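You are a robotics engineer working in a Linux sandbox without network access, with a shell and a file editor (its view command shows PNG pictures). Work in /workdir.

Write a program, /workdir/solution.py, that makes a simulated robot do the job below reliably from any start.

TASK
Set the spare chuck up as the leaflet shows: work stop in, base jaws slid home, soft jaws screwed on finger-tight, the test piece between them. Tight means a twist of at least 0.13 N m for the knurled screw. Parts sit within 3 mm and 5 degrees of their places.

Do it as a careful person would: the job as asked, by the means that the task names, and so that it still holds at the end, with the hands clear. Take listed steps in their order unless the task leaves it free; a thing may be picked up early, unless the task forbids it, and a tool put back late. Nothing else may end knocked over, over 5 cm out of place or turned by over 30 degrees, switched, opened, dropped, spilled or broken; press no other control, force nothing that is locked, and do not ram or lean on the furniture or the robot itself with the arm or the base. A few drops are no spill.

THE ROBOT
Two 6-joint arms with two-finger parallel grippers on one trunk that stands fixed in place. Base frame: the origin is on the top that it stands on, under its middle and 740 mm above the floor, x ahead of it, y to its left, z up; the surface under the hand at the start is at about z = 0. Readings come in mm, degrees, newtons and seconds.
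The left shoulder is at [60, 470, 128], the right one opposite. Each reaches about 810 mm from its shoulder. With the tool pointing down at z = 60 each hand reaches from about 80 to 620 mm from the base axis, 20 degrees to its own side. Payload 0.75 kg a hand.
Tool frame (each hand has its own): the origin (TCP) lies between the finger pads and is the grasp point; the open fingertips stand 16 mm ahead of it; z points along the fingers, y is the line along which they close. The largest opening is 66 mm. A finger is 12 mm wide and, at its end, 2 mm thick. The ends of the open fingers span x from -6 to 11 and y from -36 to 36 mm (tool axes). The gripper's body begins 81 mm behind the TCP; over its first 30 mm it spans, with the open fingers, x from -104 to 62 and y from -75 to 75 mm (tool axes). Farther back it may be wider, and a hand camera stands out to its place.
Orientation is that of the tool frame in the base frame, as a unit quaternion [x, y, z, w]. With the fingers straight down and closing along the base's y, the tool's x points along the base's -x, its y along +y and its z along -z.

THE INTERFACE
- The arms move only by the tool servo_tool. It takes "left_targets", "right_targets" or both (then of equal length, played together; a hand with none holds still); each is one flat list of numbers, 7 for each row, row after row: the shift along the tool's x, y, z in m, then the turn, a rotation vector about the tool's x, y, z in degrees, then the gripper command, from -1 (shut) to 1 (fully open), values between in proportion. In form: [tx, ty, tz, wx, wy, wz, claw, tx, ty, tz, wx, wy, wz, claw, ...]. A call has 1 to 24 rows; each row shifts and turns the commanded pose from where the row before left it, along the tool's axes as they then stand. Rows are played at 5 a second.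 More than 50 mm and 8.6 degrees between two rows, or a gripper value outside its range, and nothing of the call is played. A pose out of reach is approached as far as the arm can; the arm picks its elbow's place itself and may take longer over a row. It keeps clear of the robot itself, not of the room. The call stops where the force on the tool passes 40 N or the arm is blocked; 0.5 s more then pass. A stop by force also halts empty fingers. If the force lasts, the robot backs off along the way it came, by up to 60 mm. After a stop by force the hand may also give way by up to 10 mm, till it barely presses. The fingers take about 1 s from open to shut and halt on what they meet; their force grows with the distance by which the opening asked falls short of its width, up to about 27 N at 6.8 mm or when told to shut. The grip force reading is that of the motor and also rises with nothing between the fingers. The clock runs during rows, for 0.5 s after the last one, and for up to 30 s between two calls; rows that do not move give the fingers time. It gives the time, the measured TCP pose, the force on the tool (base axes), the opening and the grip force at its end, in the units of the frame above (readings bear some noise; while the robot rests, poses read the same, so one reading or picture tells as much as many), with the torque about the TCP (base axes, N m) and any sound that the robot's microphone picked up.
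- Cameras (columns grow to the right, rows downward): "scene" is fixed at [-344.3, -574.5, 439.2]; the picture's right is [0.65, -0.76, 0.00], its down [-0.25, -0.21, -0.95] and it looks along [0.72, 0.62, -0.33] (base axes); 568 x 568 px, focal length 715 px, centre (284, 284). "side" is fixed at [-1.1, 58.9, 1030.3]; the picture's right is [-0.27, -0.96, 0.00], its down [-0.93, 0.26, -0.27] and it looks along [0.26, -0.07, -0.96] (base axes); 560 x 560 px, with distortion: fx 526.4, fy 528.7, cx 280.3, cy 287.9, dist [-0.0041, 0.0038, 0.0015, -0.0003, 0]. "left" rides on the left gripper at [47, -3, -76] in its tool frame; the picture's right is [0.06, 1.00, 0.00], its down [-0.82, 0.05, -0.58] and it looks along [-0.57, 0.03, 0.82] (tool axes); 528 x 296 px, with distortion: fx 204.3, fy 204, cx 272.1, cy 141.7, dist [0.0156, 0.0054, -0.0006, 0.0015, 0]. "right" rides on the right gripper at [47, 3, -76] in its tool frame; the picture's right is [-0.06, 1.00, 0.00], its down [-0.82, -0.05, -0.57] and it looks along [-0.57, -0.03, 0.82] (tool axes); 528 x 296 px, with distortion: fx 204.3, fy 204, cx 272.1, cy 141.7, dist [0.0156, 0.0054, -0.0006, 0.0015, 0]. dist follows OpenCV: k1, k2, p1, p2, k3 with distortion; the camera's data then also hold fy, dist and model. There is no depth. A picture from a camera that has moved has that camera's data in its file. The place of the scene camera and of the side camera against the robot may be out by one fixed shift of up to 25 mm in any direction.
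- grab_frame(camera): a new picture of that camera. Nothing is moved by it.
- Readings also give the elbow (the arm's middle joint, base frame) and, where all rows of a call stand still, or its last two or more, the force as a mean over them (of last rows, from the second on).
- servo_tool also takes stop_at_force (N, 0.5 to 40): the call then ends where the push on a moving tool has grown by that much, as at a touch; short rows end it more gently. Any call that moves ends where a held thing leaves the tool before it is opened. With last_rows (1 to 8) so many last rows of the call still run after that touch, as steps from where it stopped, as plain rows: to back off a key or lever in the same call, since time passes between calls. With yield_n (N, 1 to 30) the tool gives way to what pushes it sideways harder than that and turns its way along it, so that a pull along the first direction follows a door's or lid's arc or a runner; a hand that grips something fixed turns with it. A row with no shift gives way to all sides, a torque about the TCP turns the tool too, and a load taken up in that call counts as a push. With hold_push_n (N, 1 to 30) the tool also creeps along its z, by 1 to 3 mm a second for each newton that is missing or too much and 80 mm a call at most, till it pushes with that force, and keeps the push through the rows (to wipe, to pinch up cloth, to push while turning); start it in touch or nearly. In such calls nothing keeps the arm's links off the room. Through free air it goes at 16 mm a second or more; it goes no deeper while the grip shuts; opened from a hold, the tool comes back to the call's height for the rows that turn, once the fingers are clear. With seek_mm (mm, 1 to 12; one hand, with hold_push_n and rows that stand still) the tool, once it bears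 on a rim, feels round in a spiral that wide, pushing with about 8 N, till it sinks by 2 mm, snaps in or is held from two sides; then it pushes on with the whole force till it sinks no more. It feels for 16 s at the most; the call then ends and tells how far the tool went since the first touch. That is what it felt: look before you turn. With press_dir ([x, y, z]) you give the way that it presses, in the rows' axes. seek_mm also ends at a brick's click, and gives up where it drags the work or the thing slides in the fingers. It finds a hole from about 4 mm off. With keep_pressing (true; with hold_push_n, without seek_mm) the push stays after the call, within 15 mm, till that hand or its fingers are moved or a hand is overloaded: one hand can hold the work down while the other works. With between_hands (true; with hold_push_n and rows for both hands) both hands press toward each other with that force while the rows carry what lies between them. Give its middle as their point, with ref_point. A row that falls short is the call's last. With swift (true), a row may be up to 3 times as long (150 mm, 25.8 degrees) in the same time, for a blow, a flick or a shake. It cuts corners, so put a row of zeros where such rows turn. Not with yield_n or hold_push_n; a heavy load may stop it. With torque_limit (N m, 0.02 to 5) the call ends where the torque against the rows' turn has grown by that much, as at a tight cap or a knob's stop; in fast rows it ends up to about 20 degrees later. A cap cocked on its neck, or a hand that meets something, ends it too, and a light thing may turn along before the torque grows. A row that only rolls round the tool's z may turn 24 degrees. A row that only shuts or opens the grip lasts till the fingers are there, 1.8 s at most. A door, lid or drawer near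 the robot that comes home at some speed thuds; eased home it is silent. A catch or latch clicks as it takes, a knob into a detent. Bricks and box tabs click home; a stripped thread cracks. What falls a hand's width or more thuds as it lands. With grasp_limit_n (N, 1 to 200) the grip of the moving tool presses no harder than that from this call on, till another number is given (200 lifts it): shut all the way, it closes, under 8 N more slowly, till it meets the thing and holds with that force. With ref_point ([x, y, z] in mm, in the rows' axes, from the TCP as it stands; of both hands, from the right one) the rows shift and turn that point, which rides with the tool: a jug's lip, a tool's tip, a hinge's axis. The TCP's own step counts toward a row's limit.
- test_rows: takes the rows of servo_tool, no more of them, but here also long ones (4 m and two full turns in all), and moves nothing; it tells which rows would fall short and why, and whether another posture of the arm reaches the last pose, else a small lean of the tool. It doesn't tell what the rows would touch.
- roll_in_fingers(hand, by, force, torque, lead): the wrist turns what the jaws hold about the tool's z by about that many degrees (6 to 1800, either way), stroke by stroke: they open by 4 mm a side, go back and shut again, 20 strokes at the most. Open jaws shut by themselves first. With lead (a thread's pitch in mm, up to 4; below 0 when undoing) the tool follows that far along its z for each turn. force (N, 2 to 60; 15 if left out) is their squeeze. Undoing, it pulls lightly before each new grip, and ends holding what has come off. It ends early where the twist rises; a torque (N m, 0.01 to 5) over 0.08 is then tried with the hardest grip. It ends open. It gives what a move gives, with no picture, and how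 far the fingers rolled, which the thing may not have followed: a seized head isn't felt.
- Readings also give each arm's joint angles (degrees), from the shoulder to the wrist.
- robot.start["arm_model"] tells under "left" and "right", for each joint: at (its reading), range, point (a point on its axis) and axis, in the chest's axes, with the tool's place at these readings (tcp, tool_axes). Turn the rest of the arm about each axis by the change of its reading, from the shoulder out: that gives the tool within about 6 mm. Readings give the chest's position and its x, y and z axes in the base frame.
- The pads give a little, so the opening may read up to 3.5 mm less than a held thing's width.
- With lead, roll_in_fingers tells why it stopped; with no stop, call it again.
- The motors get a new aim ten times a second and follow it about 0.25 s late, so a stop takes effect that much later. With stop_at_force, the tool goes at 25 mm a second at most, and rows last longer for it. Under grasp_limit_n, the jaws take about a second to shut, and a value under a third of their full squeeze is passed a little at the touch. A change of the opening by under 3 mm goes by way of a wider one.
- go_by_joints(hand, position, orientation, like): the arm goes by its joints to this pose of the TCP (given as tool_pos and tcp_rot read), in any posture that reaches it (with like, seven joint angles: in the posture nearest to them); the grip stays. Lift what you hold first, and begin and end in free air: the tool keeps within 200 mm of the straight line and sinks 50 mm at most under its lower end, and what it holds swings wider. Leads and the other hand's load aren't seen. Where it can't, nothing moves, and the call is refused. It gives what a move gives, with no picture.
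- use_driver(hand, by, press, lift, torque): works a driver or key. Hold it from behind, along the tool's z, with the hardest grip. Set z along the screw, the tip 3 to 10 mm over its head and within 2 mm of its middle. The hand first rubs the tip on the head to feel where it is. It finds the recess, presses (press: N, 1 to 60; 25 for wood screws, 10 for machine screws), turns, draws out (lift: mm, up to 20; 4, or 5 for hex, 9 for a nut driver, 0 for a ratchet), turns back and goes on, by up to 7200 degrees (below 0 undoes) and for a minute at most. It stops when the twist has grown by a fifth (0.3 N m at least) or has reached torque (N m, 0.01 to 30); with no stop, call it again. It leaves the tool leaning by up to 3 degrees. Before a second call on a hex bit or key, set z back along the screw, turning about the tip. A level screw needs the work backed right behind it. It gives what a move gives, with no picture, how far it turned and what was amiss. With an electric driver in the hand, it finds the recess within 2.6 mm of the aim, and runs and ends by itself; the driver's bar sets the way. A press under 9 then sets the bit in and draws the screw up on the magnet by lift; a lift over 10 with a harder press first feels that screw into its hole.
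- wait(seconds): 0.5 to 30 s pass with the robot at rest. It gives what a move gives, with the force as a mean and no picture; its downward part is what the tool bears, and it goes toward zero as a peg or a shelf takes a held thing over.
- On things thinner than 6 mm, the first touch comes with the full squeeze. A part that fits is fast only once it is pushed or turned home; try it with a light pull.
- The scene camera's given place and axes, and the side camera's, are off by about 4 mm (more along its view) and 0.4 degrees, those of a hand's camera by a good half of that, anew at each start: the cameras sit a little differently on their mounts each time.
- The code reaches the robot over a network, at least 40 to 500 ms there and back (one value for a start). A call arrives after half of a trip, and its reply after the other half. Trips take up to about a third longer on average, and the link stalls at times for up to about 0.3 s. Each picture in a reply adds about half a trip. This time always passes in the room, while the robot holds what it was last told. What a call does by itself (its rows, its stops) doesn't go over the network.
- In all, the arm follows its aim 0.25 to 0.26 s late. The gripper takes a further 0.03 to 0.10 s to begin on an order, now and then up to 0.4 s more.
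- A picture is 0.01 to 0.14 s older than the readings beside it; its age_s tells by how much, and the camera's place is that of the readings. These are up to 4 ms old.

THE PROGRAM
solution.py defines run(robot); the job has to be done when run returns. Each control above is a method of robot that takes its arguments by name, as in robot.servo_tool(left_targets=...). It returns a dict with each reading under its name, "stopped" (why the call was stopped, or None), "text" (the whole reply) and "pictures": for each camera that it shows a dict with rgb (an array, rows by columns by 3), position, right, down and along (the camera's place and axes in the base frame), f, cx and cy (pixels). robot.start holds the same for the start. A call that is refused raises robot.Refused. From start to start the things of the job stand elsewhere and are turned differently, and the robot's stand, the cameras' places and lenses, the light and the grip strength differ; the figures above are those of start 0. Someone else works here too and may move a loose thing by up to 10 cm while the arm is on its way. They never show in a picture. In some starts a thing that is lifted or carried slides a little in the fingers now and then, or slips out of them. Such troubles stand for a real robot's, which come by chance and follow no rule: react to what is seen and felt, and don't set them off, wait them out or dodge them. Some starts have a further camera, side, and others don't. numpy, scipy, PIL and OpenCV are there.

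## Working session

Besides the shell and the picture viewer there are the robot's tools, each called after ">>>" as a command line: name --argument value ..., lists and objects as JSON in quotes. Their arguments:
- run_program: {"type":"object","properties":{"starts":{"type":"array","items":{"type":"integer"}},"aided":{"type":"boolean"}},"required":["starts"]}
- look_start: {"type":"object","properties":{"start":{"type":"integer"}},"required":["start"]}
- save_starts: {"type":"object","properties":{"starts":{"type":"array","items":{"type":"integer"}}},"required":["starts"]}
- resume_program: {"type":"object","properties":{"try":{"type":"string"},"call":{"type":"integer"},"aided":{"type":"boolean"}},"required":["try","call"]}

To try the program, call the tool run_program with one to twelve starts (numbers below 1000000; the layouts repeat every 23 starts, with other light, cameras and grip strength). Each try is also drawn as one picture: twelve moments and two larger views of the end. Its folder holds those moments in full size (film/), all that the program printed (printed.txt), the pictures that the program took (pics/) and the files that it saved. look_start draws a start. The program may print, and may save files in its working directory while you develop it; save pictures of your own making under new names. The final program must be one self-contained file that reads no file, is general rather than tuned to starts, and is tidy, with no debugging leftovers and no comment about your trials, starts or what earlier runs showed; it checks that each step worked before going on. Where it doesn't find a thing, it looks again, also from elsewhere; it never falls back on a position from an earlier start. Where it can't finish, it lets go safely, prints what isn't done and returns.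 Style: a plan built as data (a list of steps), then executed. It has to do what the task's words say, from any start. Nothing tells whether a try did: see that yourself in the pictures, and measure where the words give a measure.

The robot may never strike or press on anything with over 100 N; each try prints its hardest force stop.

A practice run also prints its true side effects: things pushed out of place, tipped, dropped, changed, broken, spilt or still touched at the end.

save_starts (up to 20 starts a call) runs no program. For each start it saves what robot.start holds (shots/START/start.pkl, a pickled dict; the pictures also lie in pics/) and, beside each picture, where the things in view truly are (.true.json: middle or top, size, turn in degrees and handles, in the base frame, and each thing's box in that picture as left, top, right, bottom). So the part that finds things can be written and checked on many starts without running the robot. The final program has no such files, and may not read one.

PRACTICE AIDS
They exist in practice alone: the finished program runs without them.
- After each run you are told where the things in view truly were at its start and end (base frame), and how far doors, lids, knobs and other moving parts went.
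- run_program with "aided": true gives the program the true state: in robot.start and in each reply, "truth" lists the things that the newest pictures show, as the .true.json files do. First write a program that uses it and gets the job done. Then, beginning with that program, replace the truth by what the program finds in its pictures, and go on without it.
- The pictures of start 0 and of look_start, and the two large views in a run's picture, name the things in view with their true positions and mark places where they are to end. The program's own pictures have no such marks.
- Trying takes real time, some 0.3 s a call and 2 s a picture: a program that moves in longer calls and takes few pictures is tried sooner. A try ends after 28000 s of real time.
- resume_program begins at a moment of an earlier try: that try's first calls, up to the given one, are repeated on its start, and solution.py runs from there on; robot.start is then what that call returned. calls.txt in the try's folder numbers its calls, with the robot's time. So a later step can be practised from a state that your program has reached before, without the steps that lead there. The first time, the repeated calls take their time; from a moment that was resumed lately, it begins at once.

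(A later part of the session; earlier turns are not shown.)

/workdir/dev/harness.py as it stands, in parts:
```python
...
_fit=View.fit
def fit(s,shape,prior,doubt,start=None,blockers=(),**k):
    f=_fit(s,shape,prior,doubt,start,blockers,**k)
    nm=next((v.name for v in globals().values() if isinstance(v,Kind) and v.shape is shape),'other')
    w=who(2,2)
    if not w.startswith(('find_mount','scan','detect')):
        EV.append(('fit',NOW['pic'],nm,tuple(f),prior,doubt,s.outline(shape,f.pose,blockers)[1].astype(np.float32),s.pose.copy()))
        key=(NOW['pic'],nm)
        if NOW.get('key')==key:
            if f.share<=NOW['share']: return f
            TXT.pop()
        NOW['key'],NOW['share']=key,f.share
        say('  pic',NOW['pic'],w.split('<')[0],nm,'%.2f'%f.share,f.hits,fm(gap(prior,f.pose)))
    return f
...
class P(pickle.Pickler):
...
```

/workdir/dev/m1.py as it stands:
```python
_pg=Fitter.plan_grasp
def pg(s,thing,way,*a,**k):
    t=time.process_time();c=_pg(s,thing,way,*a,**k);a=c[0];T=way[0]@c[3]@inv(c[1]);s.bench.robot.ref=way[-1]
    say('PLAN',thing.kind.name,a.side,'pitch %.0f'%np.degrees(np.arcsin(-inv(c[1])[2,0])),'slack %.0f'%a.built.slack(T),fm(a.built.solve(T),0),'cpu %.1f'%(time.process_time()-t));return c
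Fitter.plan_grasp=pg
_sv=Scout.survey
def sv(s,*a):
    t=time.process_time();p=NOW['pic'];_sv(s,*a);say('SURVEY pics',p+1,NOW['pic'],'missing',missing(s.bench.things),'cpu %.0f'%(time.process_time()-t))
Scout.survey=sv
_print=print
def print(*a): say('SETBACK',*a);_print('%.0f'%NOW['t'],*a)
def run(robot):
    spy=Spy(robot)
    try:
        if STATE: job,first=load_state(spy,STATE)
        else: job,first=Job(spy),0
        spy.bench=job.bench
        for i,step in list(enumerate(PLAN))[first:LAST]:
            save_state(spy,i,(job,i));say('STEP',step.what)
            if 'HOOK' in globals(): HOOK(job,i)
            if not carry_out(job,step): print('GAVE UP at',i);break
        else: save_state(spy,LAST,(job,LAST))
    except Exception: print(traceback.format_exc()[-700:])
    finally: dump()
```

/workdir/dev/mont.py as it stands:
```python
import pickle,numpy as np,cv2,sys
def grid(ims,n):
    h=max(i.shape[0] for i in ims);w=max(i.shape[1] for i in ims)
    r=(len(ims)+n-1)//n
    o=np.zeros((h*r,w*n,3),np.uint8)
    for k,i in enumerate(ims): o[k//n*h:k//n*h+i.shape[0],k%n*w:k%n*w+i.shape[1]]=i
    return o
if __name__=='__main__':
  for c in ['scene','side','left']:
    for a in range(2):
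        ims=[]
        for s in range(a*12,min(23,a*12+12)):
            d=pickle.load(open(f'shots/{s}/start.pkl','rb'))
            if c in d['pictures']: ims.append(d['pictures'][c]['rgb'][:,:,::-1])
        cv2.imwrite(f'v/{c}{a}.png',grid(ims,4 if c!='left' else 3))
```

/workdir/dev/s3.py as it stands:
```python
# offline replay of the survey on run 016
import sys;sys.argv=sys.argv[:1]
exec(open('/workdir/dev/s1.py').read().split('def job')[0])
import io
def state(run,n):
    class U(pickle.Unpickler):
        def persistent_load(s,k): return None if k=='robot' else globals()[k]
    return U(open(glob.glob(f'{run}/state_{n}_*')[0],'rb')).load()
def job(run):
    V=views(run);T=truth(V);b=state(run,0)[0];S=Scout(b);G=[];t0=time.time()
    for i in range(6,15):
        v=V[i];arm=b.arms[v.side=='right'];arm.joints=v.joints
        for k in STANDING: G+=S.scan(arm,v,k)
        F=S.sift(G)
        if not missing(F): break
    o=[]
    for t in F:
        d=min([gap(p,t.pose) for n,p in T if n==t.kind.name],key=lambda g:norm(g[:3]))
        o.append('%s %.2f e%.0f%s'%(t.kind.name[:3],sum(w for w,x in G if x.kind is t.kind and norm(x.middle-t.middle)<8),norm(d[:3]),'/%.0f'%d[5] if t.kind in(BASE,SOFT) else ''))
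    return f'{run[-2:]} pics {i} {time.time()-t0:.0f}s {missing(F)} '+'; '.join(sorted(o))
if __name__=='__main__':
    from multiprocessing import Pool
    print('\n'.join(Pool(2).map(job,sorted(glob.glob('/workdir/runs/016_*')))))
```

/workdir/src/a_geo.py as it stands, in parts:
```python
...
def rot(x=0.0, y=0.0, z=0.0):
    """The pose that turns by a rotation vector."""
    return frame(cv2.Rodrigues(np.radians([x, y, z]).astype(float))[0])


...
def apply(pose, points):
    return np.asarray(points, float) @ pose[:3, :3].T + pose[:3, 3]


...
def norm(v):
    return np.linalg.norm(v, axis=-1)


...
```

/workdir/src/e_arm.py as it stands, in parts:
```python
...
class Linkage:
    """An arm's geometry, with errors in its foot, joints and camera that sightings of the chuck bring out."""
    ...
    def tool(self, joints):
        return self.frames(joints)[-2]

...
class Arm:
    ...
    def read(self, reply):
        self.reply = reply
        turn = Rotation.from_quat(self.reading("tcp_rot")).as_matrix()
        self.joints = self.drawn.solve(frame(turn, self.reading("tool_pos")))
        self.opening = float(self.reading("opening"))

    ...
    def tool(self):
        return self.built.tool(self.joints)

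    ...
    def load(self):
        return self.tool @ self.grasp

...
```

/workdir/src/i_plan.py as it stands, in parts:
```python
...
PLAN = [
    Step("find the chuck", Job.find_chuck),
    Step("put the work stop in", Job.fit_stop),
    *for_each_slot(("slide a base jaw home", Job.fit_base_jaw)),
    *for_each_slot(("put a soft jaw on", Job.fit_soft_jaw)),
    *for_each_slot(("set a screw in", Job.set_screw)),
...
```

>>> run_program --starts '[1,4,8,9,14,17,20,22]' --aided true

```text
start 1: the program ran to its end; ended at 8 s after 5 calls; force stops 0; side effects: none; picture: runs/017_start1/film.png
truly, at the start (base frame, mm): work stop middle [271.0, 212.0, 17.0], turned -116.0 degrees; base jaw middle [171.0, 241.0, 21.0], turned 176.0 degrees; soft jaw middle [120.0, -106.0, 15.0], turned -88.0 degrees; base jaw middle [67.0, 229.0, 21.0], turned 150.0 degrees; soft jaw middle [177.0, -178.0, 15.0], turned -5.0 degrees; base jaw middle [139.0, 313.0, 21.0], turned 2.0 degrees; soft jaw middle [197.0, -302.0, 15.0], turned -87.0 degrees; test piece middle [319.0, 350.0, 24.0], turned -88.0 degrees; knurled screw middle [252.0, -104.0, 25.0], turned -87.0 degrees; knurled screw middle [254.0, -154.0, 25.0], turned -87.0 degrees; knurled screw middle [257.0, -204.0, 25.0], turned -87.0 degrees; leaflet middle [446.0, 35.0, 133.0], turned -85.0 degrees; parts bin middle [435.0, -440.0, 63.0], turned -90.0 degrees; screw holder middle [254.0, -154.0, 12.0], turned -87.0 degrees
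truly, at the end (base frame, mm): work stop middle [271.0, 212.0, 17.0], turned -116.0 degrees; base jaw middle [171.0, 241.0, 21.0], turned 176.0 degrees; soft jaw middle [120.0, -106.0, 15.0], turned -88.0 degrees; base jaw middle [67.0, 229.0, 21.0], turned 150.0 degrees; soft jaw middle [177.0, -178.0, 15.0], turned -5.0 degrees; base jaw middle [139.0, 313.0, 21.0], turned 2.0 degrees; soft jaw middle [197.0, -302.0, 15.0], turned -87.0 degrees; test piece middle [319.0, 350.0, 24.0], turned -88.0 degrees; knurled screw middle [252.0, -104.0, 25.0], turned -87.0 degrees; knurled screw middle [254.0, -154.0, 25.0], turned -87.0 degrees; knurled screw middle [257.0, -204.0, 25.0], turned -87.0 degrees; screw holder middle [254.0, -154.0, 12.0], turned -87.0 degrees; g clamp middle [495.0, 490.0, 13.0], turned -80.0 degrees; leaflet middle [446.0, 35.0, 133.0], turned -85.0 degrees
8 genexpr>
    if all(self.calibrate(arm) for arm in bench.arms[::-1]):
           ~~~~~~~~~~~~~~^^^^^
  File "solution.py", line 950, in calibrate
    fit = best_of(view.fit(CHUCK.shape, prior, doubt, start, (), WIDE_REACHES)
                  for start in view.search(CHUCK.shape, guesses, 70))
  File "solution.py", line 491, in best_of
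    return max(fits, key=lambda fit: fit.share, default=Fit(np.eye(4), 0.0, 0, None))
  File "solution.py", line 950, in <genexpr>
    fit = best_of(view.fit(CHUCK.shape, prior, doubt, start, (), WIDE_REACHES)
                  ~~~~~~~~^^^^^^^^^^^^^^^^^^^^^^^^^^^^^^^^^^^^^^^^^^^^^^^^^^^^
TypeError: fit() takes from 4 to 6 positional arguments but 7 were given

start 4: the program ran to its end; ended at 8 s after 5 calls; force stops 0; side effects: none; picture: runs/017_start4/film.png
truly, at the start (base frame, mm): work stop middle [451.0, 184.0, 17.0], turned -104.0 degrees; base jaw middle [361.0, 175.0, 21.0], turned 176.0 degrees; soft jaw middle [250.0, -170.0, 15.0], turned 7.0 degrees; base jaw middle [222.0, 257.0, 21.0], turned -53.0 degrees; soft jaw middle [222.0, -254.0, 15.0], turned 11.0 degrees; base jaw middle [342.0, 312.0, 21.0], turned -82.0 degrees; soft jaw middle [308.0, -290.0, 15.0], turned 27.0 degrees; test piece middle [412.0, 269.0, 24.0], turned -64.0 degrees; knurled screw middle [458.0, -152.0, 25.0], turned -117.0 degrees; knurled screw middle [436.0, -196.0, 25.0], turned -117.0 degrees; knurled screw middle [413.0, -241.0, 25.0], turned -117.0 degrees; screw holder middle [436.0, -196.0, 12.0], turned -117.0 degrees
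truly, at the end (base frame, mm): work stop middle [451.0, 184.0, 17.0], turned -104.0 degrees; base jaw middle [361.0, 175.0, 21.0], turned 176.0 degrees; soft jaw middle [250.0, -170.0, 15.0], turned 7.0 degrees; base jaw middle [222.0, 257.0, 21.0], turned -53.0 degrees; soft jaw middle [222.0, -254.0, 15.0], turned 11.0 degrees; base jaw middle [342.0, 312.0, 21.0], turned -82.0 degrees; soft jaw middle [308.0, -290.0, 15.0], turned 27.0 degrees; test piece middle [412.0, 269.0, 24.0], turned -64.0 degrees; knurled screw middle [458.0, -152.0, 25.0], turned -117.0 degrees; knurled screw middle [436.0, -196.0, 25.0], turned -117.0 degrees; knurled screw middle [413.0, -241.0, 25.0], turned -117.0 degrees; screw holder middle [436.0, -196.0, 12.0], turned -117.0 degrees; leaflet middle [610.0, -5.0, 133.0], turned -93.0 degrees; g clamp middle [645.0, 440.0, 13.0], turned -80.0 degrees
7 genexpr>
    if all(self.calibrate(arm) for arm in bench.arms[::-1]):
           ~~~~~~~~~~~~~~^^^^^
  File "solution.py", line 950, in calibrate
    fit = best_of(view.fit(CHUCK.shape, prior, doubt, start, (), WIDE_REACHES)
                  for start in view.search(CHUCK.shape, guesses, 70))
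  File "solution.py", line 491, in best_of
    return max(fits, key=lambda fit: fit.share, default=Fit(np.eye(4), 0.0, 0, None))
  File "solution.py", line 950, in <genexpr>
    fit = best_of(view.fit(CHUCK.shape, prior, doubt, start, (), WIDE_REACHES)
                  ~~~~~~~~^^^^^^^^^^^^^^^^^^^^^^^^^^^^^^^^^^^^^^^^^^^^^^^^^^^^
TypeError: fit() takes from 4 to 6 positional arguments but 7 were given

start 8: the program ran to its end; ended at 7 s after 5 calls; force stops 0; side effects: none; picture: runs/017_start8/film.png
truly, at the start (base frame, mm): work stop middle [442.0, 285.0, 17.0], turned -98.0 degrees; base jaw middle [247.0, 269.0, 21.0], turned 164.0 degrees; soft jaw middle [241.0, -76.0, 15.0], turned 7.0 degrees; base jaw middle [335.0, 316.0, 21.0], turned -151.0 degrees; soft jaw middle [351.0, -67.0, 15.0], turned -34.0 degrees; base jaw middle [242.0, 429.0, 21.0], turned 172.0 degrees; soft jaw middle [279.0, -157.0, 15.0], turned -25.0 degrees; test piece middle [455.0, 399.0, 24.0], turned -66.0 degrees; knurled screw middle [426.0, -142.0, 25.0], turned -82.0 degrees; knurled screw middle [433.0, -192.0, 25.0], turned -82.0 degrees; knurled screw middle [439.0, -241.0, 25.0], turned -82.0 degrees; screw holder middle [433.0, -192.0, 12.0], turned -82.0 degrees; leaflet middle [595.0, 77.0, 133.0], turned -86.0 degrees; parts bin middle [585.0, -390.0, 63.0], turned -90.0 degrees
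truly, at the end (base frame, mm): work stop middle [442.0, 285.0, 17.0], turned -98.0 degrees; base jaw middle [247.0, 269.0, 21.0], turned 164.0 degrees; soft jaw middle [241.0, -76.0, 15.0], turned 7.0 degrees; base jaw middle [335.0, 316.0, 21.0], turned -151.0 degrees; soft jaw middle [351.0, -67.0, 15.0], turned -34.0 degrees; base jaw middle [242.0, 429.0, 21.0], turned 172.0 degrees; soft jaw middle [279.0, -157.0, 15.0], turned -25.0 degrees; test piece middle [455.0, 399.0, 24.0], turned -66.0 degrees; knurled screw middle [426.0, -142.0, 25.0], turned -82.0 degrees; knurled screw middle [433.0, -192.0, 25.0], turned -82.0 degrees; knurled screw middle [439.0, -241.0, 25.0], turned -82.0 degrees; screw holder middle [433.0, -192.0, 12.0], turned -82.0 degrees; leaflet middle [595.0, 77.0, 133.0], turned -86.0 degrees
7 genexpr>
    if all(self.calibrate(arm) for arm in bench.arms[::-1]):
           ~~~~~~~~~~~~~~^^^^^
  File "solution.py", line 950, in calibrate
    fit = best_of(view.fit(CHUCK.shape, prior, doubt, start, (), WIDE_REACHES)
                  for start in view.search(CHUCK.shape, guesses, 70))
  File "solution.py", line 491, in best_of
    return max(fits, key=lambda fit: fit.share, default=Fit(np.eye(4), 0.0, 0, None))
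  File "solution.py", line 950, in <genexpr>
    fit = best_of(view.fit(CHUCK.shape, prior, doubt, start, (), WIDE_REACHES)
                  ~~~~~~~~^^^^^^^^^^^^^^^^^^^^^^^^^^^^^^^^^^^^^^^^^^^^^^^^^^^^
TypeError: fit() takes from 4 to 6 positional arguments but 7 were given

start 9: the program ran to its end; ended at 7 s after 5 calls; force stops 0; side effects: none; picture: runs/017_start9/film.png
truly, at the start (base frame, mm): work stop middle [316.0, 112.0, 17.0], turned -83.0 degrees; base jaw middle [80.0, 88.0, 21.0], turned -169.0 degrees; soft jaw middle [73.0, -219.0, 15.0], turned -14.0 degrees; base jaw middle [233.0, 170.0, 21.0], turned 177.0 degrees; soft jaw middle [185.0, -233.0, 15.0], turned 130.0 degrees; base jaw middle [209.0, 222.0, 21.0], turned -175.0 degrees; soft jaw middle [142.0, -314.0, 15.0], turned 27.0 degrees; test piece middle [339.0, 289.0, 24.0], turned 113.0 degrees; knurled screw middle [300.0, -270.0, 25.0], turned -100.0 degrees; knurled screw middle [291.0, -319.0, 25.0], turned -100.0 degrees; knurled screw middle [283.0, -368.0, 25.0], turned -100.0 degrees; screw holder middle [291.0, -319.0, 12.0], turned -100.0 degrees; g clamp middle [495.0, 390.0, 13.0], turned -80.0 degrees; parts bin middle [435.0, -540.0, 63.0], turned -90.0 degrees; leaflet middle [461.0, -42.0, 133.0], turned -89.0 degrees
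truly, at the end (base frame, mm): work stop middle [316.0, 112.0, 17.0], turned -83.0 degrees; base jaw middle [80.0, 88.0, 21.0], turned -169.0 degrees; soft jaw middle [73.0, -219.0, 15.0], turned -14.0 degrees; base jaw middle [233.0, 170.0, 21.0], turned 177.0 degrees; soft jaw middle [185.0, -233.0, 15.0], turned 130.0 degrees; base jaw middle [209.0, 222.0, 21.0], turned -175.0 degrees; soft jaw middle [142.0, -314.0, 15.0], turned 27.0 degrees; test piece middle [339.0, 289.0, 24.0], turned 113.0 degrees; knurled screw middle [300.0, -270.0, 25.0], turned -100.0 degrees; knurled screw middle [291.0, -319.0, 25.0], turned -100.0 degrees; knurled screw middle [283.0, -368.0, 25.0], turned -100.0 degrees; g clamp middle [495.0, 390.0, 13.0], turned -80.0 degrees; screw holder middle [291.0, -319.0, 12.0], turned -100.0 degrees; leaflet middle [461.0, -42.0, 133.0], turned -89.0 degrees
6 genexpr>
    if all(self.calibrate(arm) for arm in bench.arms[::-1]):
           ~~~~~~~~~~~~~~^^^^^
  File "solution.py", line 950, in calibrate
    fit = best_of(view.fit(CHUCK.shape, prior, doubt, start, (), WIDE_REACHES)
                  for start in view.search(CHUCK.shape, guesses, 70))
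  File "solution.py", line 491, in best_of
    return max(fits, key=lambda fit: fit.share, default=Fit(np.eye(4), 0.0, 0, None))
  File "solution.py", line 950, in <genexpr>
    fit = best_of(view.fit(CHUCK.shape, prior, doubt, start, (), WIDE_REACHES)
                  ~~~~~~~~^^^^^^^^^^^^^^^^^^^^^^^^^^^^^^^^^^^^^^^^^^^^^^^^^^^^
TypeError: fit() takes from 4 to 6 positional arguments but 7 were given

start 14: the program ran to its end; ended at 8 s after 5 calls; force stops 0; side effects: none; picture: runs/017_start14/film.png
truly, at the start (base frame, mm): work stop middle [333.0, 206.0, 17.0], turned -95.0 degrees; base jaw middle [190.0, 227.0, 21.0], turned -138.0 degrees; soft jaw middle [219.0, -108.0, 15.0], turned 26.0 degrees; base jaw middle [278.0, 305.0, 21.0], turned -176.0 degrees; soft jaw middle [134.0, -114.0, 15.0], turned -13.0 degrees; base jaw middle [175.0, 329.0, 21.0], turned -157.0 degrees; soft jaw middle [217.0, -198.0, 15.0], turned -120.0 degrees; test piece middle [421.0, 326.0, 24.0], turned 23.0 degrees; knurled screw middle [309.0, -123.0, 25.0], turned -74.0 degrees; knurled screw middle [323.0, -171.0, 25.0], turned -74.0 degrees; knurled screw middle [337.0, -219.0, 25.0], turned -74.0 degrees; leaflet middle [514.0, 37.0, 133.0], turned -92.0 degrees; screw holder middle [323.0, -171.0, 12.0], turned -74.0 degrees; parts bin middle [485.0, -440.0, 63.0], turned -90.0 degrees
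truly, at the end (base frame, mm): work stop middle [333.0, 206.0, 17.0], turned -95.0 degrees; base jaw middle [190.0, 227.0, 21.0], turned -138.0 degrees; soft jaw middle [219.0, -108.0, 15.0], turned 26.0 degrees; base jaw middle [278.0, 305.0, 21.0], turned -176.0 degrees; soft jaw middle [134.0, -114.0, 15.0], turned -13.0 degrees; base jaw middle [175.0, 329.0, 21.0], turned -157.0 degrees; soft jaw middle [217.0, -198.0, 15.0], turned -120.0 degrees; test piece middle [421.0, 326.0, 24.0], turned 23.0 degrees; knurled screw middle [309.0, -123.0, 25.0], turned -74.0 degrees; knurled screw middle [323.0, -171.0, 25.0], turned -74.0 degrees; knurled screw middle [337.0, -219.0, 25.0], turned -74.0 degrees; screw holder middle [323.0, -171.0, 12.0], turned -74.0 degrees; g clamp middle [545.0, 490.0, 13.0], turned -80.0 degrees; leaflet middle [514.0, 37.0, 133.0], turned -92.0 degrees
8 genexpr>
    if all(self.calibrate(arm) for arm in bench.arms[::-1]):
           ~~~~~~~~~~~~~~^^^^^
  File "solution.py", line 950, in calibrate
    fit = best_of(view.fit(CHUCK.shape, prior, doubt, start, (), WIDE_REACHES)
                  for start in view.search(CHUCK.shape, guesses, 70))
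  File "solution.py", line 491, in best_of
    return max(fits, key=lambda fit: fit.share, default=Fit(np.eye(4), 0.0, 0, None))
  File "solution.py", line 950, in <genexpr>
    fit = best_of(view.fit(CHUCK.shape, prior, doubt, start, (), WIDE_REACHES)
                  ~~~~~~~~^^^^^^^^^^^^^^^^^^^^^^^^^^^^^^^^^^^^^^^^^^^^^^^^^^^^
TypeError: fit() takes from 4 to 6 positional arguments but 7 were given

start 17: the program ran to its end; ended at 9 s after 5 calls; force stops 0; side effects: none; picture: runs/017_start17/film.png
truly, at the start (base frame, mm): work stop middle [472.0, 256.0, 17.0], turned 170.0 degrees; base jaw middle [215.0, 279.0, 21.0], turned 153.0 degrees; soft jaw middle [285.0, -86.0, 15.0], turned 75.0 degrees; base jaw middle [334.0, 285.0, 21.0], turned -150.0 degrees; soft jaw middle [347.0, -133.0, 15.0], turned -60.0 degrees; base jaw middle [329.0, 352.0, 21.0], turned -24.0 degrees; soft jaw middle [230.0, -181.0, 15.0], turned 11.0 degrees; test piece middle [493.0, 441.0, 24.0], turned -114.0 degrees; knurled screw middle [418.0, -83.0, 25.0], turned -68.0 degrees; knurled screw middle [437.0, -129.0, 25.0], turned -68.0 degrees; knurled screw middle [456.0, -175.0, 25.0], turned -68.0 degrees; screw holder middle [437.0, -129.0, 12.0], turned -68.0 degrees; leaflet middle [619.0, 100.0, 133.0], turned -90.0 degrees; parts bin middle [585.0, -390.0, 63.0], turned -90.0 degrees
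truly, at the end (base frame, mm): work stop middle [472.0, 256.0, 17.0], turned 170.0 degrees; base jaw middle [215.0, 279.0, 21.0], turned 153.0 degrees; soft jaw middle [285.0, -86.0, 15.0], turned 75.0 degrees; base jaw middle [334.0, 285.0, 21.0], turned -150.0 degrees; soft jaw middle [347.0, -133.0, 15.0], turned -60.0 degrees; base jaw middle [329.0, 352.0, 21.0], turned -24.0 degrees; soft jaw middle [230.0, -181.0, 15.0], turned 11.0 degrees; test piece middle [493.0, 441.0, 24.0], turned -114.0 degrees; knurled screw middle [418.0, -83.0, 25.0], turned -68.0 degrees; knurled screw middle [437.0, -129.0, 25.0], turned -68.0 degrees; knurled screw middle [456.0, -175.0, 25.0], turned -68.0 degrees; screw holder middle [437.0, -129.0, 12.0], turned -68.0 degrees; leaflet middle [619.0, 100.0, 133.0], turned -90.0 degrees
8 genexpr>
    if all(self.calibrate(arm) for arm in bench.arms[::-1]):
           ~~~~~~~~~~~~~~^^^^^
  File "solution.py", line 950, in calibrate
    fit = best_of(view.fit(CHUCK.shape, prior, doubt, start, (), WIDE_REACHES)
                  for start in view.search(CHUCK.shape, guesses, 70))
  File "solution.py", line 491, in best_of
    return max(fits, key=lambda fit: fit.share, default=Fit(np.eye(4), 0.0, 0, None))
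  File "solution.py", line 950, in <genexpr>
    fit = best_of(view.fit(CHUCK.shape, prior, doubt, start, (), WIDE_REACHES)
                  ~~~~~~~~^^^^^^^^^^^^^^^^^^^^^^^^^^^^^^^^^^^^^^^^^^^^^^^^^^^^
TypeError: fit() takes from 4 to 6 positional arguments but 7 were given

start 20: the program ran to its end; ended at 7 s after 5 calls; force stops 0; side effects: none; picture: runs/017_start20/film.png
truly, at the start (base frame, mm): work stop middle [277.0, 158.0, 17.0], turned -88.0 degrees; base jaw middle [96.0, 179.0, 21.0], turned -167.0 degrees; soft jaw middle [177.0, -161.0, 15.0], turned 2.0 degrees; base jaw middle [177.0, 178.0, 21.0], turned 37.0 degrees; soft jaw middle [78.0, -227.0, 15.0], turned -17.0 degrees; base jaw middle [224.0, 332.0, 21.0], turned -178.0 degrees; soft jaw middle [58.0, -290.0, 15.0], turned -155.0 degrees; test piece middle [350.0, 320.0, 24.0], turned -67.0 degrees; knurled screw middle [287.0, -237.0, 25.0], turned -82.0 degrees; knurled screw middle [294.0, -287.0, 25.0], turned -82.0 degrees; knurled screw middle [301.0, -336.0, 25.0], turned -82.0 degrees; g clamp middle [495.0, 440.0, 13.0], turned -80.0 degrees; screw holder middle [294.0, -287.0, 12.0], turned -82.0 degrees; parts bin middle [435.0, -490.0, 63.0], turned -90.0 degrees; leaflet middle [433.0, 44.0, 133.0], turned -93.0 degrees
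truly, at the end (base frame, mm): work stop middle [277.0, 158.0, 17.0], turned -88.0 degrees; base jaw middle [96.0, 179.0, 21.0], turned -167.0 degrees; soft jaw middle [177.0, -161.0, 15.0], turned 2.0 degrees; base jaw middle [177.0, 178.0, 21.0], turned 37.0 degrees; soft jaw middle [78.0, -227.0, 15.0], turned -17.0 degrees; base jaw middle [224.0, 332.0, 21.0], turned -178.0 degrees; soft jaw middle [58.0, -290.0, 15.0], turned -155.0 degrees; test piece middle [350.0, 320.0, 24.0], turned -67.0 degrees; knurled screw middle [287.0, -237.0, 25.0], turned -82.0 degrees; knurled screw middle [294.0, -287.0, 25.0], turned -82.0 degrees; knurled screw middle [301.0, -336.0, 25.0], turned -82.0 degrees; g clamp middle [495.0, 440.0, 13.0], turned -80.0 degrees; leaflet middle [433.0, 44.0, 133.0], turned -93.0 degrees; screw holder middle [294.0, -287.0, 12.0], turned -82.0 degrees
7 genexpr>
    if all(self.calibrate(arm) for arm in bench.arms[::-1]):
           ~~~~~~~~~~~~~~^^^^^
  File "solution.py", line 950, in calibrate
    fit = best_of(view.fit(CHUCK.shape, prior, doubt, start, (), WIDE_REACHES)
                  for start in view.search(CHUCK.shape, guesses, 70))
  File "solution.py", line 491, in best_of
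    return max(fits, key=lambda fit: fit.share, default=Fit(np.eye(4), 0.0, 0, None))
  File "solution.py", line 950, in <genexpr>
    fit = best_of(view.fit(CHUCK.shape, prior, doubt, start, (), WIDE_REACHES)
                  ~~~~~~~~^^^^^^^^^^^^^^^^^^^^^^^^^^^^^^^^^^^^^^^^^^^^^^^^^^^^
TypeError: fit() takes from 4 to 6 positional arguments but 7 were given

start 22: the program ran to its end; ended at 8 s after 5 calls; force stops 0; side effects: none; picture: runs/017_start22/film.png
truly, at the start (base frame, mm): work stop middle [434.0, 222.0, 17.0], turned -33.0 degrees; base jaw middle [210.0, 142.0, 21.0], turned -116.0 degrees; soft jaw middle [177.0, 4.0, 15.0], turned 111.0 degrees; base jaw middle [335.0, 290.0, 21.0], turned -179.0 degrees; soft jaw middle [202.0, -119.0, 15.0], turned 107.0 degrees; base jaw middle [209.0, 354.0, 21.0], turned 164.0 degrees; soft jaw middle [291.0, -144.0, 15.0], turned -18.0 degrees; test piece middle [478.0, 361.0, 24.0], turned -118.0 degrees; knurled screw middle [414.0, -162.0, 25.0], turned -80.0 degrees; knurled screw middle [423.0, -211.0, 25.0], turned -80.0 degrees; knurled screw middle [432.0, -261.0, 25.0], turned -80.0 degrees; screw holder middle [423.0, -211.0, 12.0], turned -80.0 degrees; leaflet middle [608.0, 55.0, 133.0], turned -93.0 degrees; parts bin middle [585.0, -440.0, 63.0], turned -90.0 degrees
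truly, at the end (base frame, mm): work stop middle [434.0, 222.0, 17.0], turned -33.0 degrees; base jaw middle [210.0, 142.0, 21.0], turned -116.0 degrees; soft jaw middle [177.0, 4.0, 15.0], turned 111.0 degrees; base jaw middle [335.0, 290.0, 21.0], turned -179.0 degrees; soft jaw middle [202.0, -119.0, 15.0], turned 107.0 degrees; base jaw middle [209.0, 354.0, 21.0], turned 164.0 degrees; soft jaw middle [291.0, -144.0, 15.0], turned -18.0 degrees; test piece middle [478.0, 361.0, 24.0], turned -118.0 degrees; knurled screw middle [414.0, -162.0, 25.0], turned -80.0 degrees; knurled screw middle [423.0, -211.0, 25.0], turned -80.0 degrees; knurled screw middle [432.0, -261.0, 25.0], turned -80.0 degrees; screw holder middle [423.0, -211.0, 12.0], turned -80.0 degrees; leaflet middle [608.0, 55.0, 133.0], turned -93.0 degrees; g clamp middle [645.0, 490.0, 13.0], turned -80.0 degrees
8 genexpr>
    if all(self.calibrate(arm) for arm in bench.arms[::-1]):
           ~~~~~~~~~~~~~~^^^^^
  File "solution.py", line 950, in calibrate
    fit = best_of(view.fit(CHUCK.shape, prior, doubt, start, (), WIDE_REACHES)
                  for start in view.search(CHUCK.shape, guesses, 70))
  File "solution.py", line 491, in best_of
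    return max(fits, key=lambda fit: fit.share, default=Fit(np.eye(4), 0.0, 0, None))
  File "solution.py", line 950, in <genexpr>
    fit = best_of(view.fit(CHUCK.shape, prior, doubt, start, (), WIDE_REACHES)
                  ~~~~~~~~^^^^^^^^^^^^^^^^^^^^^^^^^^^^^^^^^^^^^^^^^^^^^^^^^^^^
TypeError: fit() takes from 4 to 6 positional arguments but 7 were given
```

```bash
cd /workdir && sed -i 's/def fit(s,shape,prior,doubt,start=None,blockers=(),\*\*k):/def fit(s,shape,prior,doubt,start=None,blockers=(),*a,**k):/; s/f=_fit(s,shape,prior,doubt,start,blockers,\*\*k)/f=_fit(s,shape,prior,doubt,start,blockers,*a,**k)/' dev/harness.py && sed -i 's/format_exc()\[-700:\]/format_exc()[-350:]/' dev/m1.py
python3 dev/build.py m1; python3 -m pyflakes solution.py 2>&1 | head -5
```

```text
python3.13: No module named pyflakes
```

>>> run_program --starts '[14,17]' --aided true

```text
start 14: the program ran to its end; ended at 818 s after 509 calls; force stops 0; side effects: none; picture: runs/018_start14/film.png
truly, at the start (base frame, mm): work stop middle [333.0, 206.0, 17.0], turned -95.0 degrees; base jaw middle [190.0, 227.0, 21.0], turned -138.0 degrees; soft jaw middle [219.0, -108.0, 15.0], turned 26.0 degrees; base jaw middle [278.0, 305.0, 21.0], turned -176.0 degrees; soft jaw middle [134.0, -114.0, 15.0], turned -13.0 degrees; base jaw middle [175.0, 329.0, 21.0], turned -157.0 degrees; soft jaw middle [217.0, -198.0, 15.0], turned -120.0 degrees; test piece middle [421.0, 326.0, 24.0], turned 23.0 degrees; knurled screw middle [309.0, -123.0, 25.0], turned -74.0 degrees; knurled screw middle [323.0, -171.0, 25.0], turned -74.0 degrees; knurled screw middle [337.0, -219.0, 25.0], turned -74.0 degrees; leaflet middle [514.0, 37.0, 133.0], turned -92.0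 degrees; screw holder middle [323.0, -171.0, 12.0], turned -74.0 degrees; parts bin middle [485.0, -440.0, 63.0], turned -90.0 degrees
truly, at the end (base frame, mm): work stop middle [235.0, 50.0, 69.0], turned -95.0 degrees; base jaw middle [173.0, 50.0, 69.0], turned 180.0 degrees; soft jaw middle [176.0, 50.0, 97.0], turned -180.0 degrees; base jaw middle [266.0, 103.0, 69.0], turned 60.0 degrees; soft jaw middle [265.0, 101.0, 97.0], turned 60.0 degrees; base jaw middle [266.0, -3.0, 69.0], turned -60.0 degrees; soft jaw middle [264.0, -1.0, 97.0], turned -61.0 degrees; test piece middle [236.0, 50.0, 110.0], turned -180.0 degrees; knurled screw middle [170.0, 50.0, 97.0], turned -128.0 degrees; knurled screw middle [267.0, 106.0, 97.0], turned 153.0 degrees; knurled screw middle [267.0, -6.0, 97.0], turned -148.0 degrees; parts bin middle [485.0, -440.0, 63.0], turned -90.0 degrees; screw holder middle [322.0, -172.0, 12.0], turned -74.0 degrees; g clamp middle [545.0, 490.0, 13.0], turned -80.0 degrees
758 put the test piece between the jaws: the test piece doesn't sit in its place

start 17: the program ran to its end; ended at 1080 s after 546 calls; force stops 0; side effects: none; picture: runs/018_start17/film.png
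truly, at the start (base frame, mm): work stop middle [472.0, 256.0, 17.0], turned 170.0 degrees; base jaw middle [215.0, 279.0, 21.0], turned 153.0 degrees; soft jaw middle [285.0, -86.0, 15.0], turned 75.0 degrees; base jaw middle [334.0, 285.0, 21.0], turned -150.0 degrees; soft jaw middle [347.0, -133.0, 15.0], turned -60.0 degrees; base jaw middle [329.0, 352.0, 21.0], turned -24.0 degrees; soft jaw middle [230.0, -181.0, 15.0], turned 11.0 degrees; test piece middle [493.0, 441.0, 24.0], turned -114.0 degrees; knurled screw middle [418.0, -83.0, 25.0], turned -68.0 degrees; knurled screw middle [437.0, -129.0, 25.0], turned -68.0 degrees; knurled screw middle [456.0, -175.0, 25.0], turned -68.0 degrees; screw holder middle [437.0, -129.0, 12.0], turned -68.0 degrees; leaflet middle [619.0, 100.0, 133.0], turned -90.0 degrees; parts bin middle [585.0, -390.0, 63.0], turned -90.0 degrees
truly, at the end (base frame, mm): work stop middle [336.0, 100.0, 69.0], turned 86.0 degrees; base jaw middle [366.0, 153.0, 69.0], turned 60.0 degrees; soft jaw middle [364.0, 151.0, 97.0], turned 60.0 degrees; base jaw middle [274.0, 100.0, 69.0], turned 179.0 degrees; soft jaw middle [276.0, 100.0, 97.0], turned 179.0 degrees; base jaw middle [366.0, 47.0, 69.0], turned -60.0 degrees; soft jaw middle [365.0, 49.0, 97.0], turned -60.0 degrees; test piece middle [336.0, 100.0, 110.0], turned 24.0 degrees; knurled screw middle [271.0, 100.0, 97.0], turned 143.0 degrees; knurled screw middle [367.0, 156.0, 97.0], turned -141.0 degrees; knurled screw middle [367.0, 45.0, 97.0], turned -164.0 degrees; parts bin middle [585.0, -390.0, 63.0], turned -90.0 degrees; screw holder middle [436.0, -129.0, 12.0], turned -67.0 degrees
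330 put a soft jaw on (slot 1): the soft jaw isn't where it was
```

```bash
cd /workdir; grep -h 'SURVEY\|SETBACK\|STEP' runs/018_start14/trace.txt | cut -c1-60 | tr '\n' ';'; echo; grep -h 'SURVEY\|SETBACK' runs/018_start17/trace.txt; grep -B5 SETBACK runs/018_start1[47]/trace.txt | cut -d/ -f3- | cut -c10-150;  awk '/STATE 11 /,/STATE 14 /' runs/018_start14/trace.txt | grep -v 'look chuck\|move<' | cut -c1-130 | tail -36
```

```text
0 STEP find the chuck;33 STEP put the work stop in;64 SURVEY pics 6 11 missing [] cpu 23;92 STEP slide a base jaw home (slot 1);136 STEP slide a base jaw home (slot 2);171 STEP slide a base jaw home (slot 3);216 STEP put a soft jaw on (slot 1);246 STEP put a soft jaw on (slot 2);277 STEP put a soft jaw on (slot 3);302 STEP set a screw in (slot 1);328 STEP set a screw in (slot 2);357 STEP set a screw in (slot 3);388 STEP run the screw down (slot 1);453 STEP tighten the screw (slot 1);489 STEP leave room for the test piece (slot 1);498 STEP run the screw down (slot 2);564 STEP tighten the screw (slot 2);602 STEP leave room for the test piece (slot 2);604 STEP run the screw down (slot 3);682 STEP tighten the screw (slot 3);717 STEP leave room for the test piece (slot 3);719 STEP put the test piece between the jaws;758 SETBACK put the test piece between the jaws: the test pi;781 STEP see that the jaw is home (slot 1);787 STEP see that the jaw is home (slot 2);798 STEP see that the jaw is home (slot 3);815 STEP take the hands away;
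164 SURVEY pics 6 24 missing [] cpu 76
330 SETBACK put a soft jaw on (slot 1): the soft jaw isn't where it was
343 SURVEY pics 41 41 missing [] cpu 2
-755 463  grip<release 1 l [256.9 56.8 132.5] o60.8 F[1 -2 -0]  
-757 464  move<release 5 l [257.7 57.8 163.2] o60.8 F[-0 -0 -4]  
-758 465  grip<release 1 l [257.5 57.7 164.4] o65.8 F[0 0 -1]  
-758   pic 76 look chuck 0.94 134 [0.1 -0.1 0.0 -0.0 0.1 0.0]
-758   pic 76 measure test piece 0.71 187 [2.7 2.6 1.3 0.2 0.0 0.0]
:758 SETBACK put the test piece between the jaws: the test piece doesn't sit in its place

-323 === STATE 5 call 141
-323 STEP put a soft jaw on (slot 1)
-323 PLAN soft jaw left pitch -10 slack 151 [-63 14 94 10 67 113] cpu 0.0
-330 142  travel<pick 24 l [295.2 -92.7 77.7] o41.7 F[5 -9 2]  
-330   pic 40 measure soft jaw 0.04 11 [-1.1 -13.0 0.0 0.0 0.0 5.0]
:330 SETBACK put a soft jaw on (slot 1): the soft jaw isn't where it was
441 264  grip<take 1 l [186.6 52.7 128.1] o16.8 F[-1 -0 10] T-0.06 q-165 g22 
442 265  press<run_down 2 l [186.6 52.8 128.1] o16.8 F[-1 3 2] T0.03 q-165 g22 
443 266  roll<run_down 3 l [185.9 52.8 127.9] o16.8 F[-2 3 6] T0.04 q-106 g22 
448 267  roll<run_down 24 l [187.0 53.3 127.0] o16.8 F[-1 -1 2] T0.04 q85 g22 
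450 268  roll<run_down 10 l [186.7 53.1 126.8] o16.8 F[-0 -0 -1] T-0.09 q133 g22 stopped in row 8 (left hand): the torque grew by 
451 269 go_by take_aim<roll 0 l [186.7 53.1 126.8] o16.8 F[0 -1 -1] T-0.02 q133 g22 
452 270  grip<leave 1 l [186.8 53.1 126.8] o23.8 F[1 -1 0] T0.02 q133 g0 
453   pic 53 measure knurled screw 0.88 134 [-0.0 0.2 -0.8 -0.3 -0.4 -0.0]
453 === STATE 12 call 272
453 STEP tighten the screw (slot 1)
459 273  travel<approach 23 l [187.6 52.0 142.5] o24.8 F[1 -1 2] T-0.01 q-15 g0 
459   pic 54 measure knurled screw 0.95 128 [0.0 -0.1 -0.3 0.4 0.6 -0.0]
464 279  grip<take 1 l [187.3 52.0 128.2] o16.8 F[2 -2 2] T0.00 q-15 g22 
465 280  tighten<tighten_screw 1 l [187.3 52.0 128.2] o16.8 F[-0 -1 -0] T0.01 q-15 g23 
468 281  roll<tighten 14 l [187.2 52.0 128.3] o16.7 F[0 0 0] T-0.02 q-2 g22 stopped in row 6 (left hand): the torque grew by the a
469 282 go_by take_aim<roll 0 l [187.2 52.1 128.3] o16.7 F[-0 -2 1] T-0.04 q-2 g22 
472 283  roll<tighten 12 l [185.2 51.3 128.3] o16.8 F[-2 -1 -0] T0.16 q44 g22 
473 284  grip<leave 1 l [186.8 51.9 128.6] o23.7 F[0 -0 0] T0.02 q44 g0 
477 286  travel<approach 12 l [188.1 52.7 140.7] o24.6 F[-0 -1 1] T-0.03 q-15 g0 
477   pic 55 measure knurled screw 0.93 115 [-0.1 0.1 0.1 0.4 0.2 0.0]
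479 289  grip<take 1 l [186.9 52.5 127.2] o16.8 F[-1 3 6] T0.01 q-15 g22 
480 290  tighten<tighten_screw 1 l [187.0 52.5 127.3] o16.8 F[0 -1 0] T0.03 q-15 g22 
482 291  roll<tighten 14 l [187.1 52.5 127.3] o16.7 F[-1 1 -1] T-0.03 q-1 g22 stopped in row 6 (left hand): the torque grew by the
483 292 go_by take_aim<roll 0 l [187.2 52.6 127.3] o16.7 F[-1 2 -5] T0.01 q-1 g22 
486 293  roll<tighten 12 l [185.9 52.6 127.7] o16.8 F[-2 -1 -2] T0.12 q44 g22 
488 294  grip<leave 1 l [186.0 52.6 127.8] o23.7 F[-0 1 -2] T0.02 q45 g0 
489 === STATE 13 call 295
489 STEP leave room for the test piece (slot 1)
491 296  travel<approach 8 l [186.5 52.5 142.8] o24.6 F[-0 -1 1]  
491   pic 56 measure knurled screw 0.88 108 [-0.2 0.6 -0.5 -0.1 -0.4 -0.0]
492 298  grip<shift_jaw 1 l [186.0 52.3 142.0] o27.7 F[1 -2 2]  
494 300  grip<take 1 l [185.1 51.3 128.8] o16.8 F[0 -1 10]  
495 301  grip<leave 1 l [185.1 51.3 127.7] o23.8 F[1 -1 1]  
498 303  travel<approach 5 l [188.7 51.6 142.4] o24.8 F[-0 -1 1]  
498   pic 57 measure knurled screw 0.85 97 [1.5 -0.2 0.2 -0.1 0.1 0.0]
498 === STATE 14 call 304
```

```bash
cd /workdir && cat > dev/tr.py <<'E'
# tr.py RUN name pic... : truth of things at pictures
import sys,glob,pickle
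EV=pickle.load(open(f'/workdir/runs/{sys.argv[1].replace("s","_start")}/ev.pkl','rb'));P={e[1]:e for e in EV if e[0]=='pic'}
for i in sys.argv[3:]: print(i,[(*[int(x) for x in t['centre']],'y%d'%t['yaw'],'t%d'%t['tilt']) for t in P[int(i)][4] or [] if sys.argv[2] in t['name']])
E
python3 dev/tr.py 018s17 soft 12 13 40 41 42; python3 dev/tr.py 018s14 test 75 76 77 78 79;  python3 dev/tr.py 018s14 base 75 76 79; awk '/STATE 20 /,/STATE 21 /' runs/018_start14/trace.txt | cut -c1-110 | head -24; python3 dev/ov.py 018s14 2 2 75:130,0,400,230 76:130,0,400,230 018s17/40:0,0,270,230 41:130,0,400,230
```

```text
12 [(285, -86, 15, 'y75', 't0'), (347, -133, 15, 'y-60', 't0'), (230, -181, 15, 'y11', 't0')]
13 [(285, -86, 15, 'y75', 't0'), (347, -133, 15, 'y-60', 't0'), (230, -181, 15, 'y11', 't0')]
40 [(192, -96, 15, 'y67', 't0'), (347, -133, 15, 'y-60', 't0'), (230, -181, 15, 'y11', 't0')]
41 [(192, -96, 15, 'y67', 't0'), (347, -133, 15, 'y-60', 't0'), (230, -181, 15, 'y11', 't0')]
42 [(192, -96, 15, 'y67', 't0'), (347, -133, 15, 'y-60', 't0'), (230, -181, 15, 'y11', 't0')]
75 [(236, 51, 148, 'y176', 't1')]
76 [(238, 53, 110, 'y-180', 't0')]
77 [(238, 53, 110, 'y-180', 't0')]
78 [(236, 51, 148, 'y-179', 't0')]
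79 [(236, 50, 110, 'y-180', 't0')]
75 [(173, 50, 69, 'y180', 't0'), (265, 102, 69, 'y59', 't0'), (266, -3, 69, 'y-61', 't0')]
76 [(173, 50, 69, 'y180', 't0'), (268, 107, 69, 'y60', 't0'), (267, -5, 69, 'y-61', 't0')]
79 [(173, 50, 69, 'y180', 't0'), (268, 107, 69, 'y60', 't0'), (267, -5, 69, 'y-61', 't0')]
719 === STATE 20 call 446
719 STEP put the test piece between the jaws
719 PLAN test piece left pitch 0 slack 93 [-66 19 76 -3 84 -68] cpu 0.2
723 447  travel<park 13 r [282.2 -400.9 232.0] o24.6 F[1 2 2]  
728 448  travel<pick 24 l [433.9 329.9 107.5] o65.9 F[1 1 3]  
730 449  travel<pick 3 l [432.9 329.4 76.4] o65.9 F[-0 -0 0]  
730   pic 74 measure test piece 0.68 202 [-1.0 -0.3 1.6 -0.0 0.4 -3.0]
731 451  move<settle 2 l [433.0 330.3 81.3] o65.9 F[3 -1 -2]  
733 452  move<settle 6 l [433.6 330.6 48.8] o65.9 F[1 -1 1]  
735 453  grip<pick 1 l [433.3 330.4 48.3] o53.3 F[-2 1 5]  
736 454  move<pick 5 l [183.0 279.5 -59.9]t1.0 o53.3 F[0 0 -6]  
742 455  travel<lower 24 l [1.0 1.0 39.4]t0.3 o53.3 F[1 -1 -2]  
742   pic 75 see_load test piece 0.65 169 [-0.7 0.0 1.0 0.1 0.1 -0.0]
742   pic 75 look chuck 0.99 96 [0.3 0.0 0.1 -0.0 0.0 0.0]
744 457  move<settle 4 l [-0.2 0.8 29.1]t0.2 o53.3 F[2 -4 -3]  
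745 458  press<lower 6 l [-2.0 -1.8 23.0]t0.4 o53.6 F[-0 -5 9]  
748 459  stir<lower 11 l [-2.4 -1.6 22.9]t0.5 o53.3 F[0 -5 0]  
751 460  stir<lower 11 l [-0.5 0.6 18.3]t0.6 o52.9 F[3 -6 -4]  
753 461  press<lower 8 l [3.5 1.7 0.7]t0.3 o52.8 F[1 -0 12]  
754 462  release<let_go 1 l [3.4 2.2 0.8]t0.3 o52.8 F[-1 -1 -2]  
755 463  grip<release 1 l [256.9 56.8 132.5] o60.8 F[1 -2 -0]  
757 464  move<release 5 l [257.7 57.8 163.2] o60.8 F[-0 -0 -4]  
758 465  grip<release 1 l [257.5 57.7 164.4] o65.8 F[0 0 -1]  
758   pic 76 look chuck 0.94 134 [0.1 -0.1 0.0 -0.0 0.1 0.0]
```

View /workdir/v/a.png

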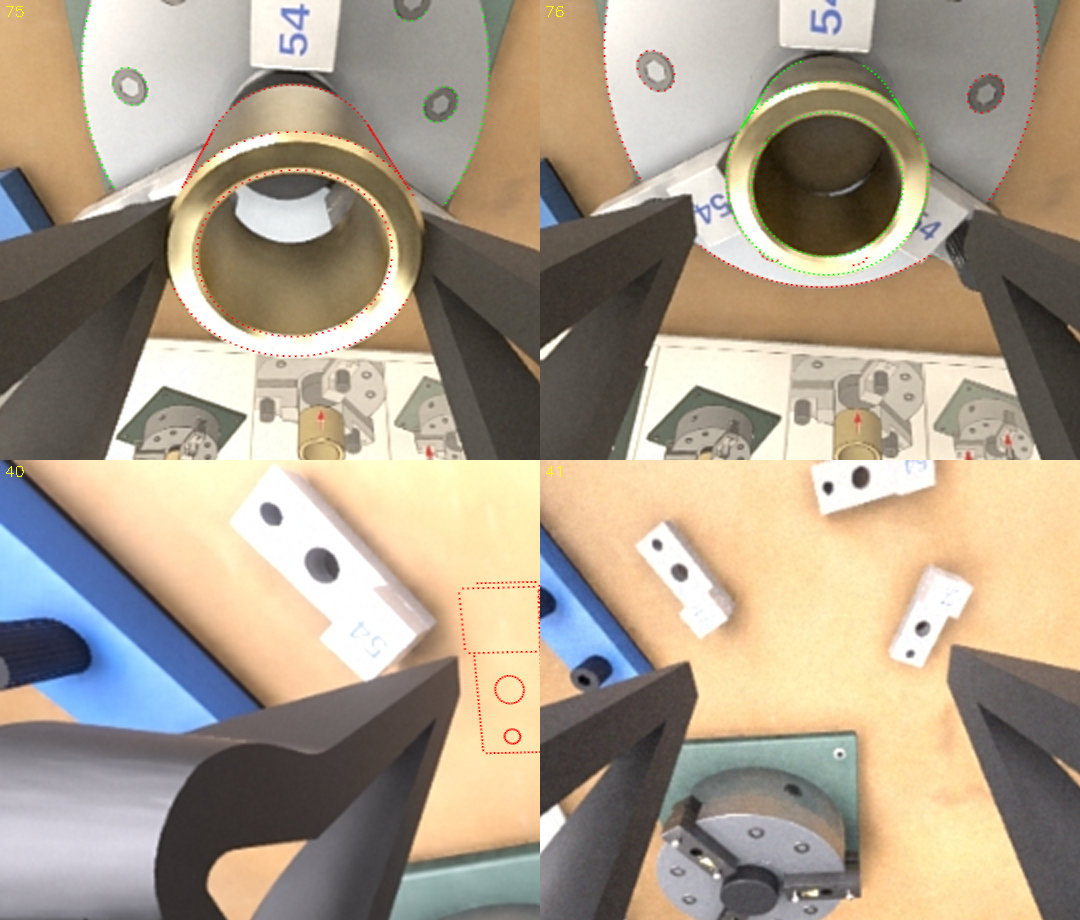

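```bash
cd /workdir && cat > dev/l1.py <<'E'
import glob,pickle,sys
for f in sorted(glob.glob('/workdir/src/*.py')): exec(open(f).read())
np.set_printoptions(precision=2,suppress=True,linewidth=200)
def moves(run):
    return [e for e in pickle.load(open(run+'/ev.pkl','rb')) if e[0]=='move']
if __name__=='__main__':
  for run in sorted(sum((glob.glob(f'/workdir/runs/{r}*') for r in sys.argv[1:]),[])):
    M=moves(run)
    for side in('left','right'):
        L=Linkage(side,0);W=[];R=[];E=[];O=[]
        for _,s,q0,path,aim,q,held in M:
            if s!=side: continue
            way=np.zeros(6)
            for a,b in zip([q0,*path],path): way=np.clip(way+(b-a)/.1,-1,1)
            W.append(way);R.append(aim-q);O.append(norm((L.tool(q)-L.foot)[:2,3]));E.append(apply(rot(z=-q[0]),(L.tool(q)-L.tool(path[-1]))[:3,3]))
        W,R,E,O=map(np.array,(W,R,E,O))
        if len(W)<15: continue
        o=[]
        for j in range(5):
            A=np.c_[np.ones(len(W)),W[:,j]];c=np.linalg.lstsq(A,R[:,j],rcond=None)[0];o.append('%5.2f %.2f (%.2f)'%(*c,np.std(R[:,j]-A@c)))
        print(run[-11:],side[0],len(W),' | '.join(o),np.sqrt((E**2).mean(0)))
E
python3 dev/l1.py 014 018
```

```text
/014_start0 l 85  0.00 0.16 (0.09) | -1.35 1.11 (0.33) | -0.29 0.42 (0.22) | -0.05 0.12 (0.13) | -0.02 0.27 (0.19) [0.88 0.58 1.63]
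/014_start0 r 79  0.08 0.18 (0.09) | -1.53 1.05 (0.49) | -0.30 0.41 (0.32) |  0.02 0.14 (0.14) |  0.07 0.19 (0.28) [0.99 0.62 2.1 ]
014_start17 l 29  0.03 0.20 (0.19) | -1.12 1.06 (0.37) | -0.57 0.39 (0.26) | -0.07 0.21 (0.14) |  0.07 0.18 (0.25) [1.07 0.97 2.1 ]
014_start20 l 67 -0.06 0.15 (0.12) | -1.28 1.05 (0.40) | -0.63 0.52 (0.38) | -0.07 0.13 (0.16) |  0.28 0.24 (0.24) [1.68 0.83 1.99]
014_start20 r 83  0.01 0.18 (0.17) | -1.19 1.06 (0.41) | -0.37 0.34 (0.42) |  0.04 0.16 (0.13) |  0.04 0.22 (0.30) [1.11 0.87 1.41]
/014_start5 l 64  0.02 0.14 (0.10) | -1.32 1.10 (0.41) | -0.51 0.53 (0.28) |  0.03 0.13 (0.15) |  0.04 0.20 (0.26) [1.24 0.65 2.15]
/014_start5 r 78 -0.03 0.14 (0.08) | -1.16 1.06 (0.34) | -0.57 0.51 (0.29) |  0.05 0.13 (0.12) |  0.11 0.18 (0.22) [1.13 0.58 1.15]
018_start14 l 124 -0.01 0.18 (0.16) | -1.24 0.97 (0.46) | -0.36 0.46 (0.30) | -0.04 0.15 (0.13) | -0.05 0.24 (0.22) [0.98 0.8  1.86]
018_start14 r 81 -0.02 0.16 (0.13) | -1.18 1.05 (0.38) | -0.52 0.45 (0.38) |  0.03 0.10 (0.14) |  0.06 0.18 (0.28) [1.24 0.8  2.08]
018_start17 l 186  0.04 0.15 (0.18) | -1.30 1.11 (0.48) | -0.31 0.38 (0.42) |  0.02 0.13 (0.16) | -0.10 0.21 (0.35) [1.02 0.93 2.39]
018_start17 r 47 -0.04 0.20 (0.22) | -1.18 0.86 (0.60) | -0.51 0.38 (0.57) |  0.03 0.17 (0.18) |  0.06 0.17 (0.36) [1.33 1.01 2.59]
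```

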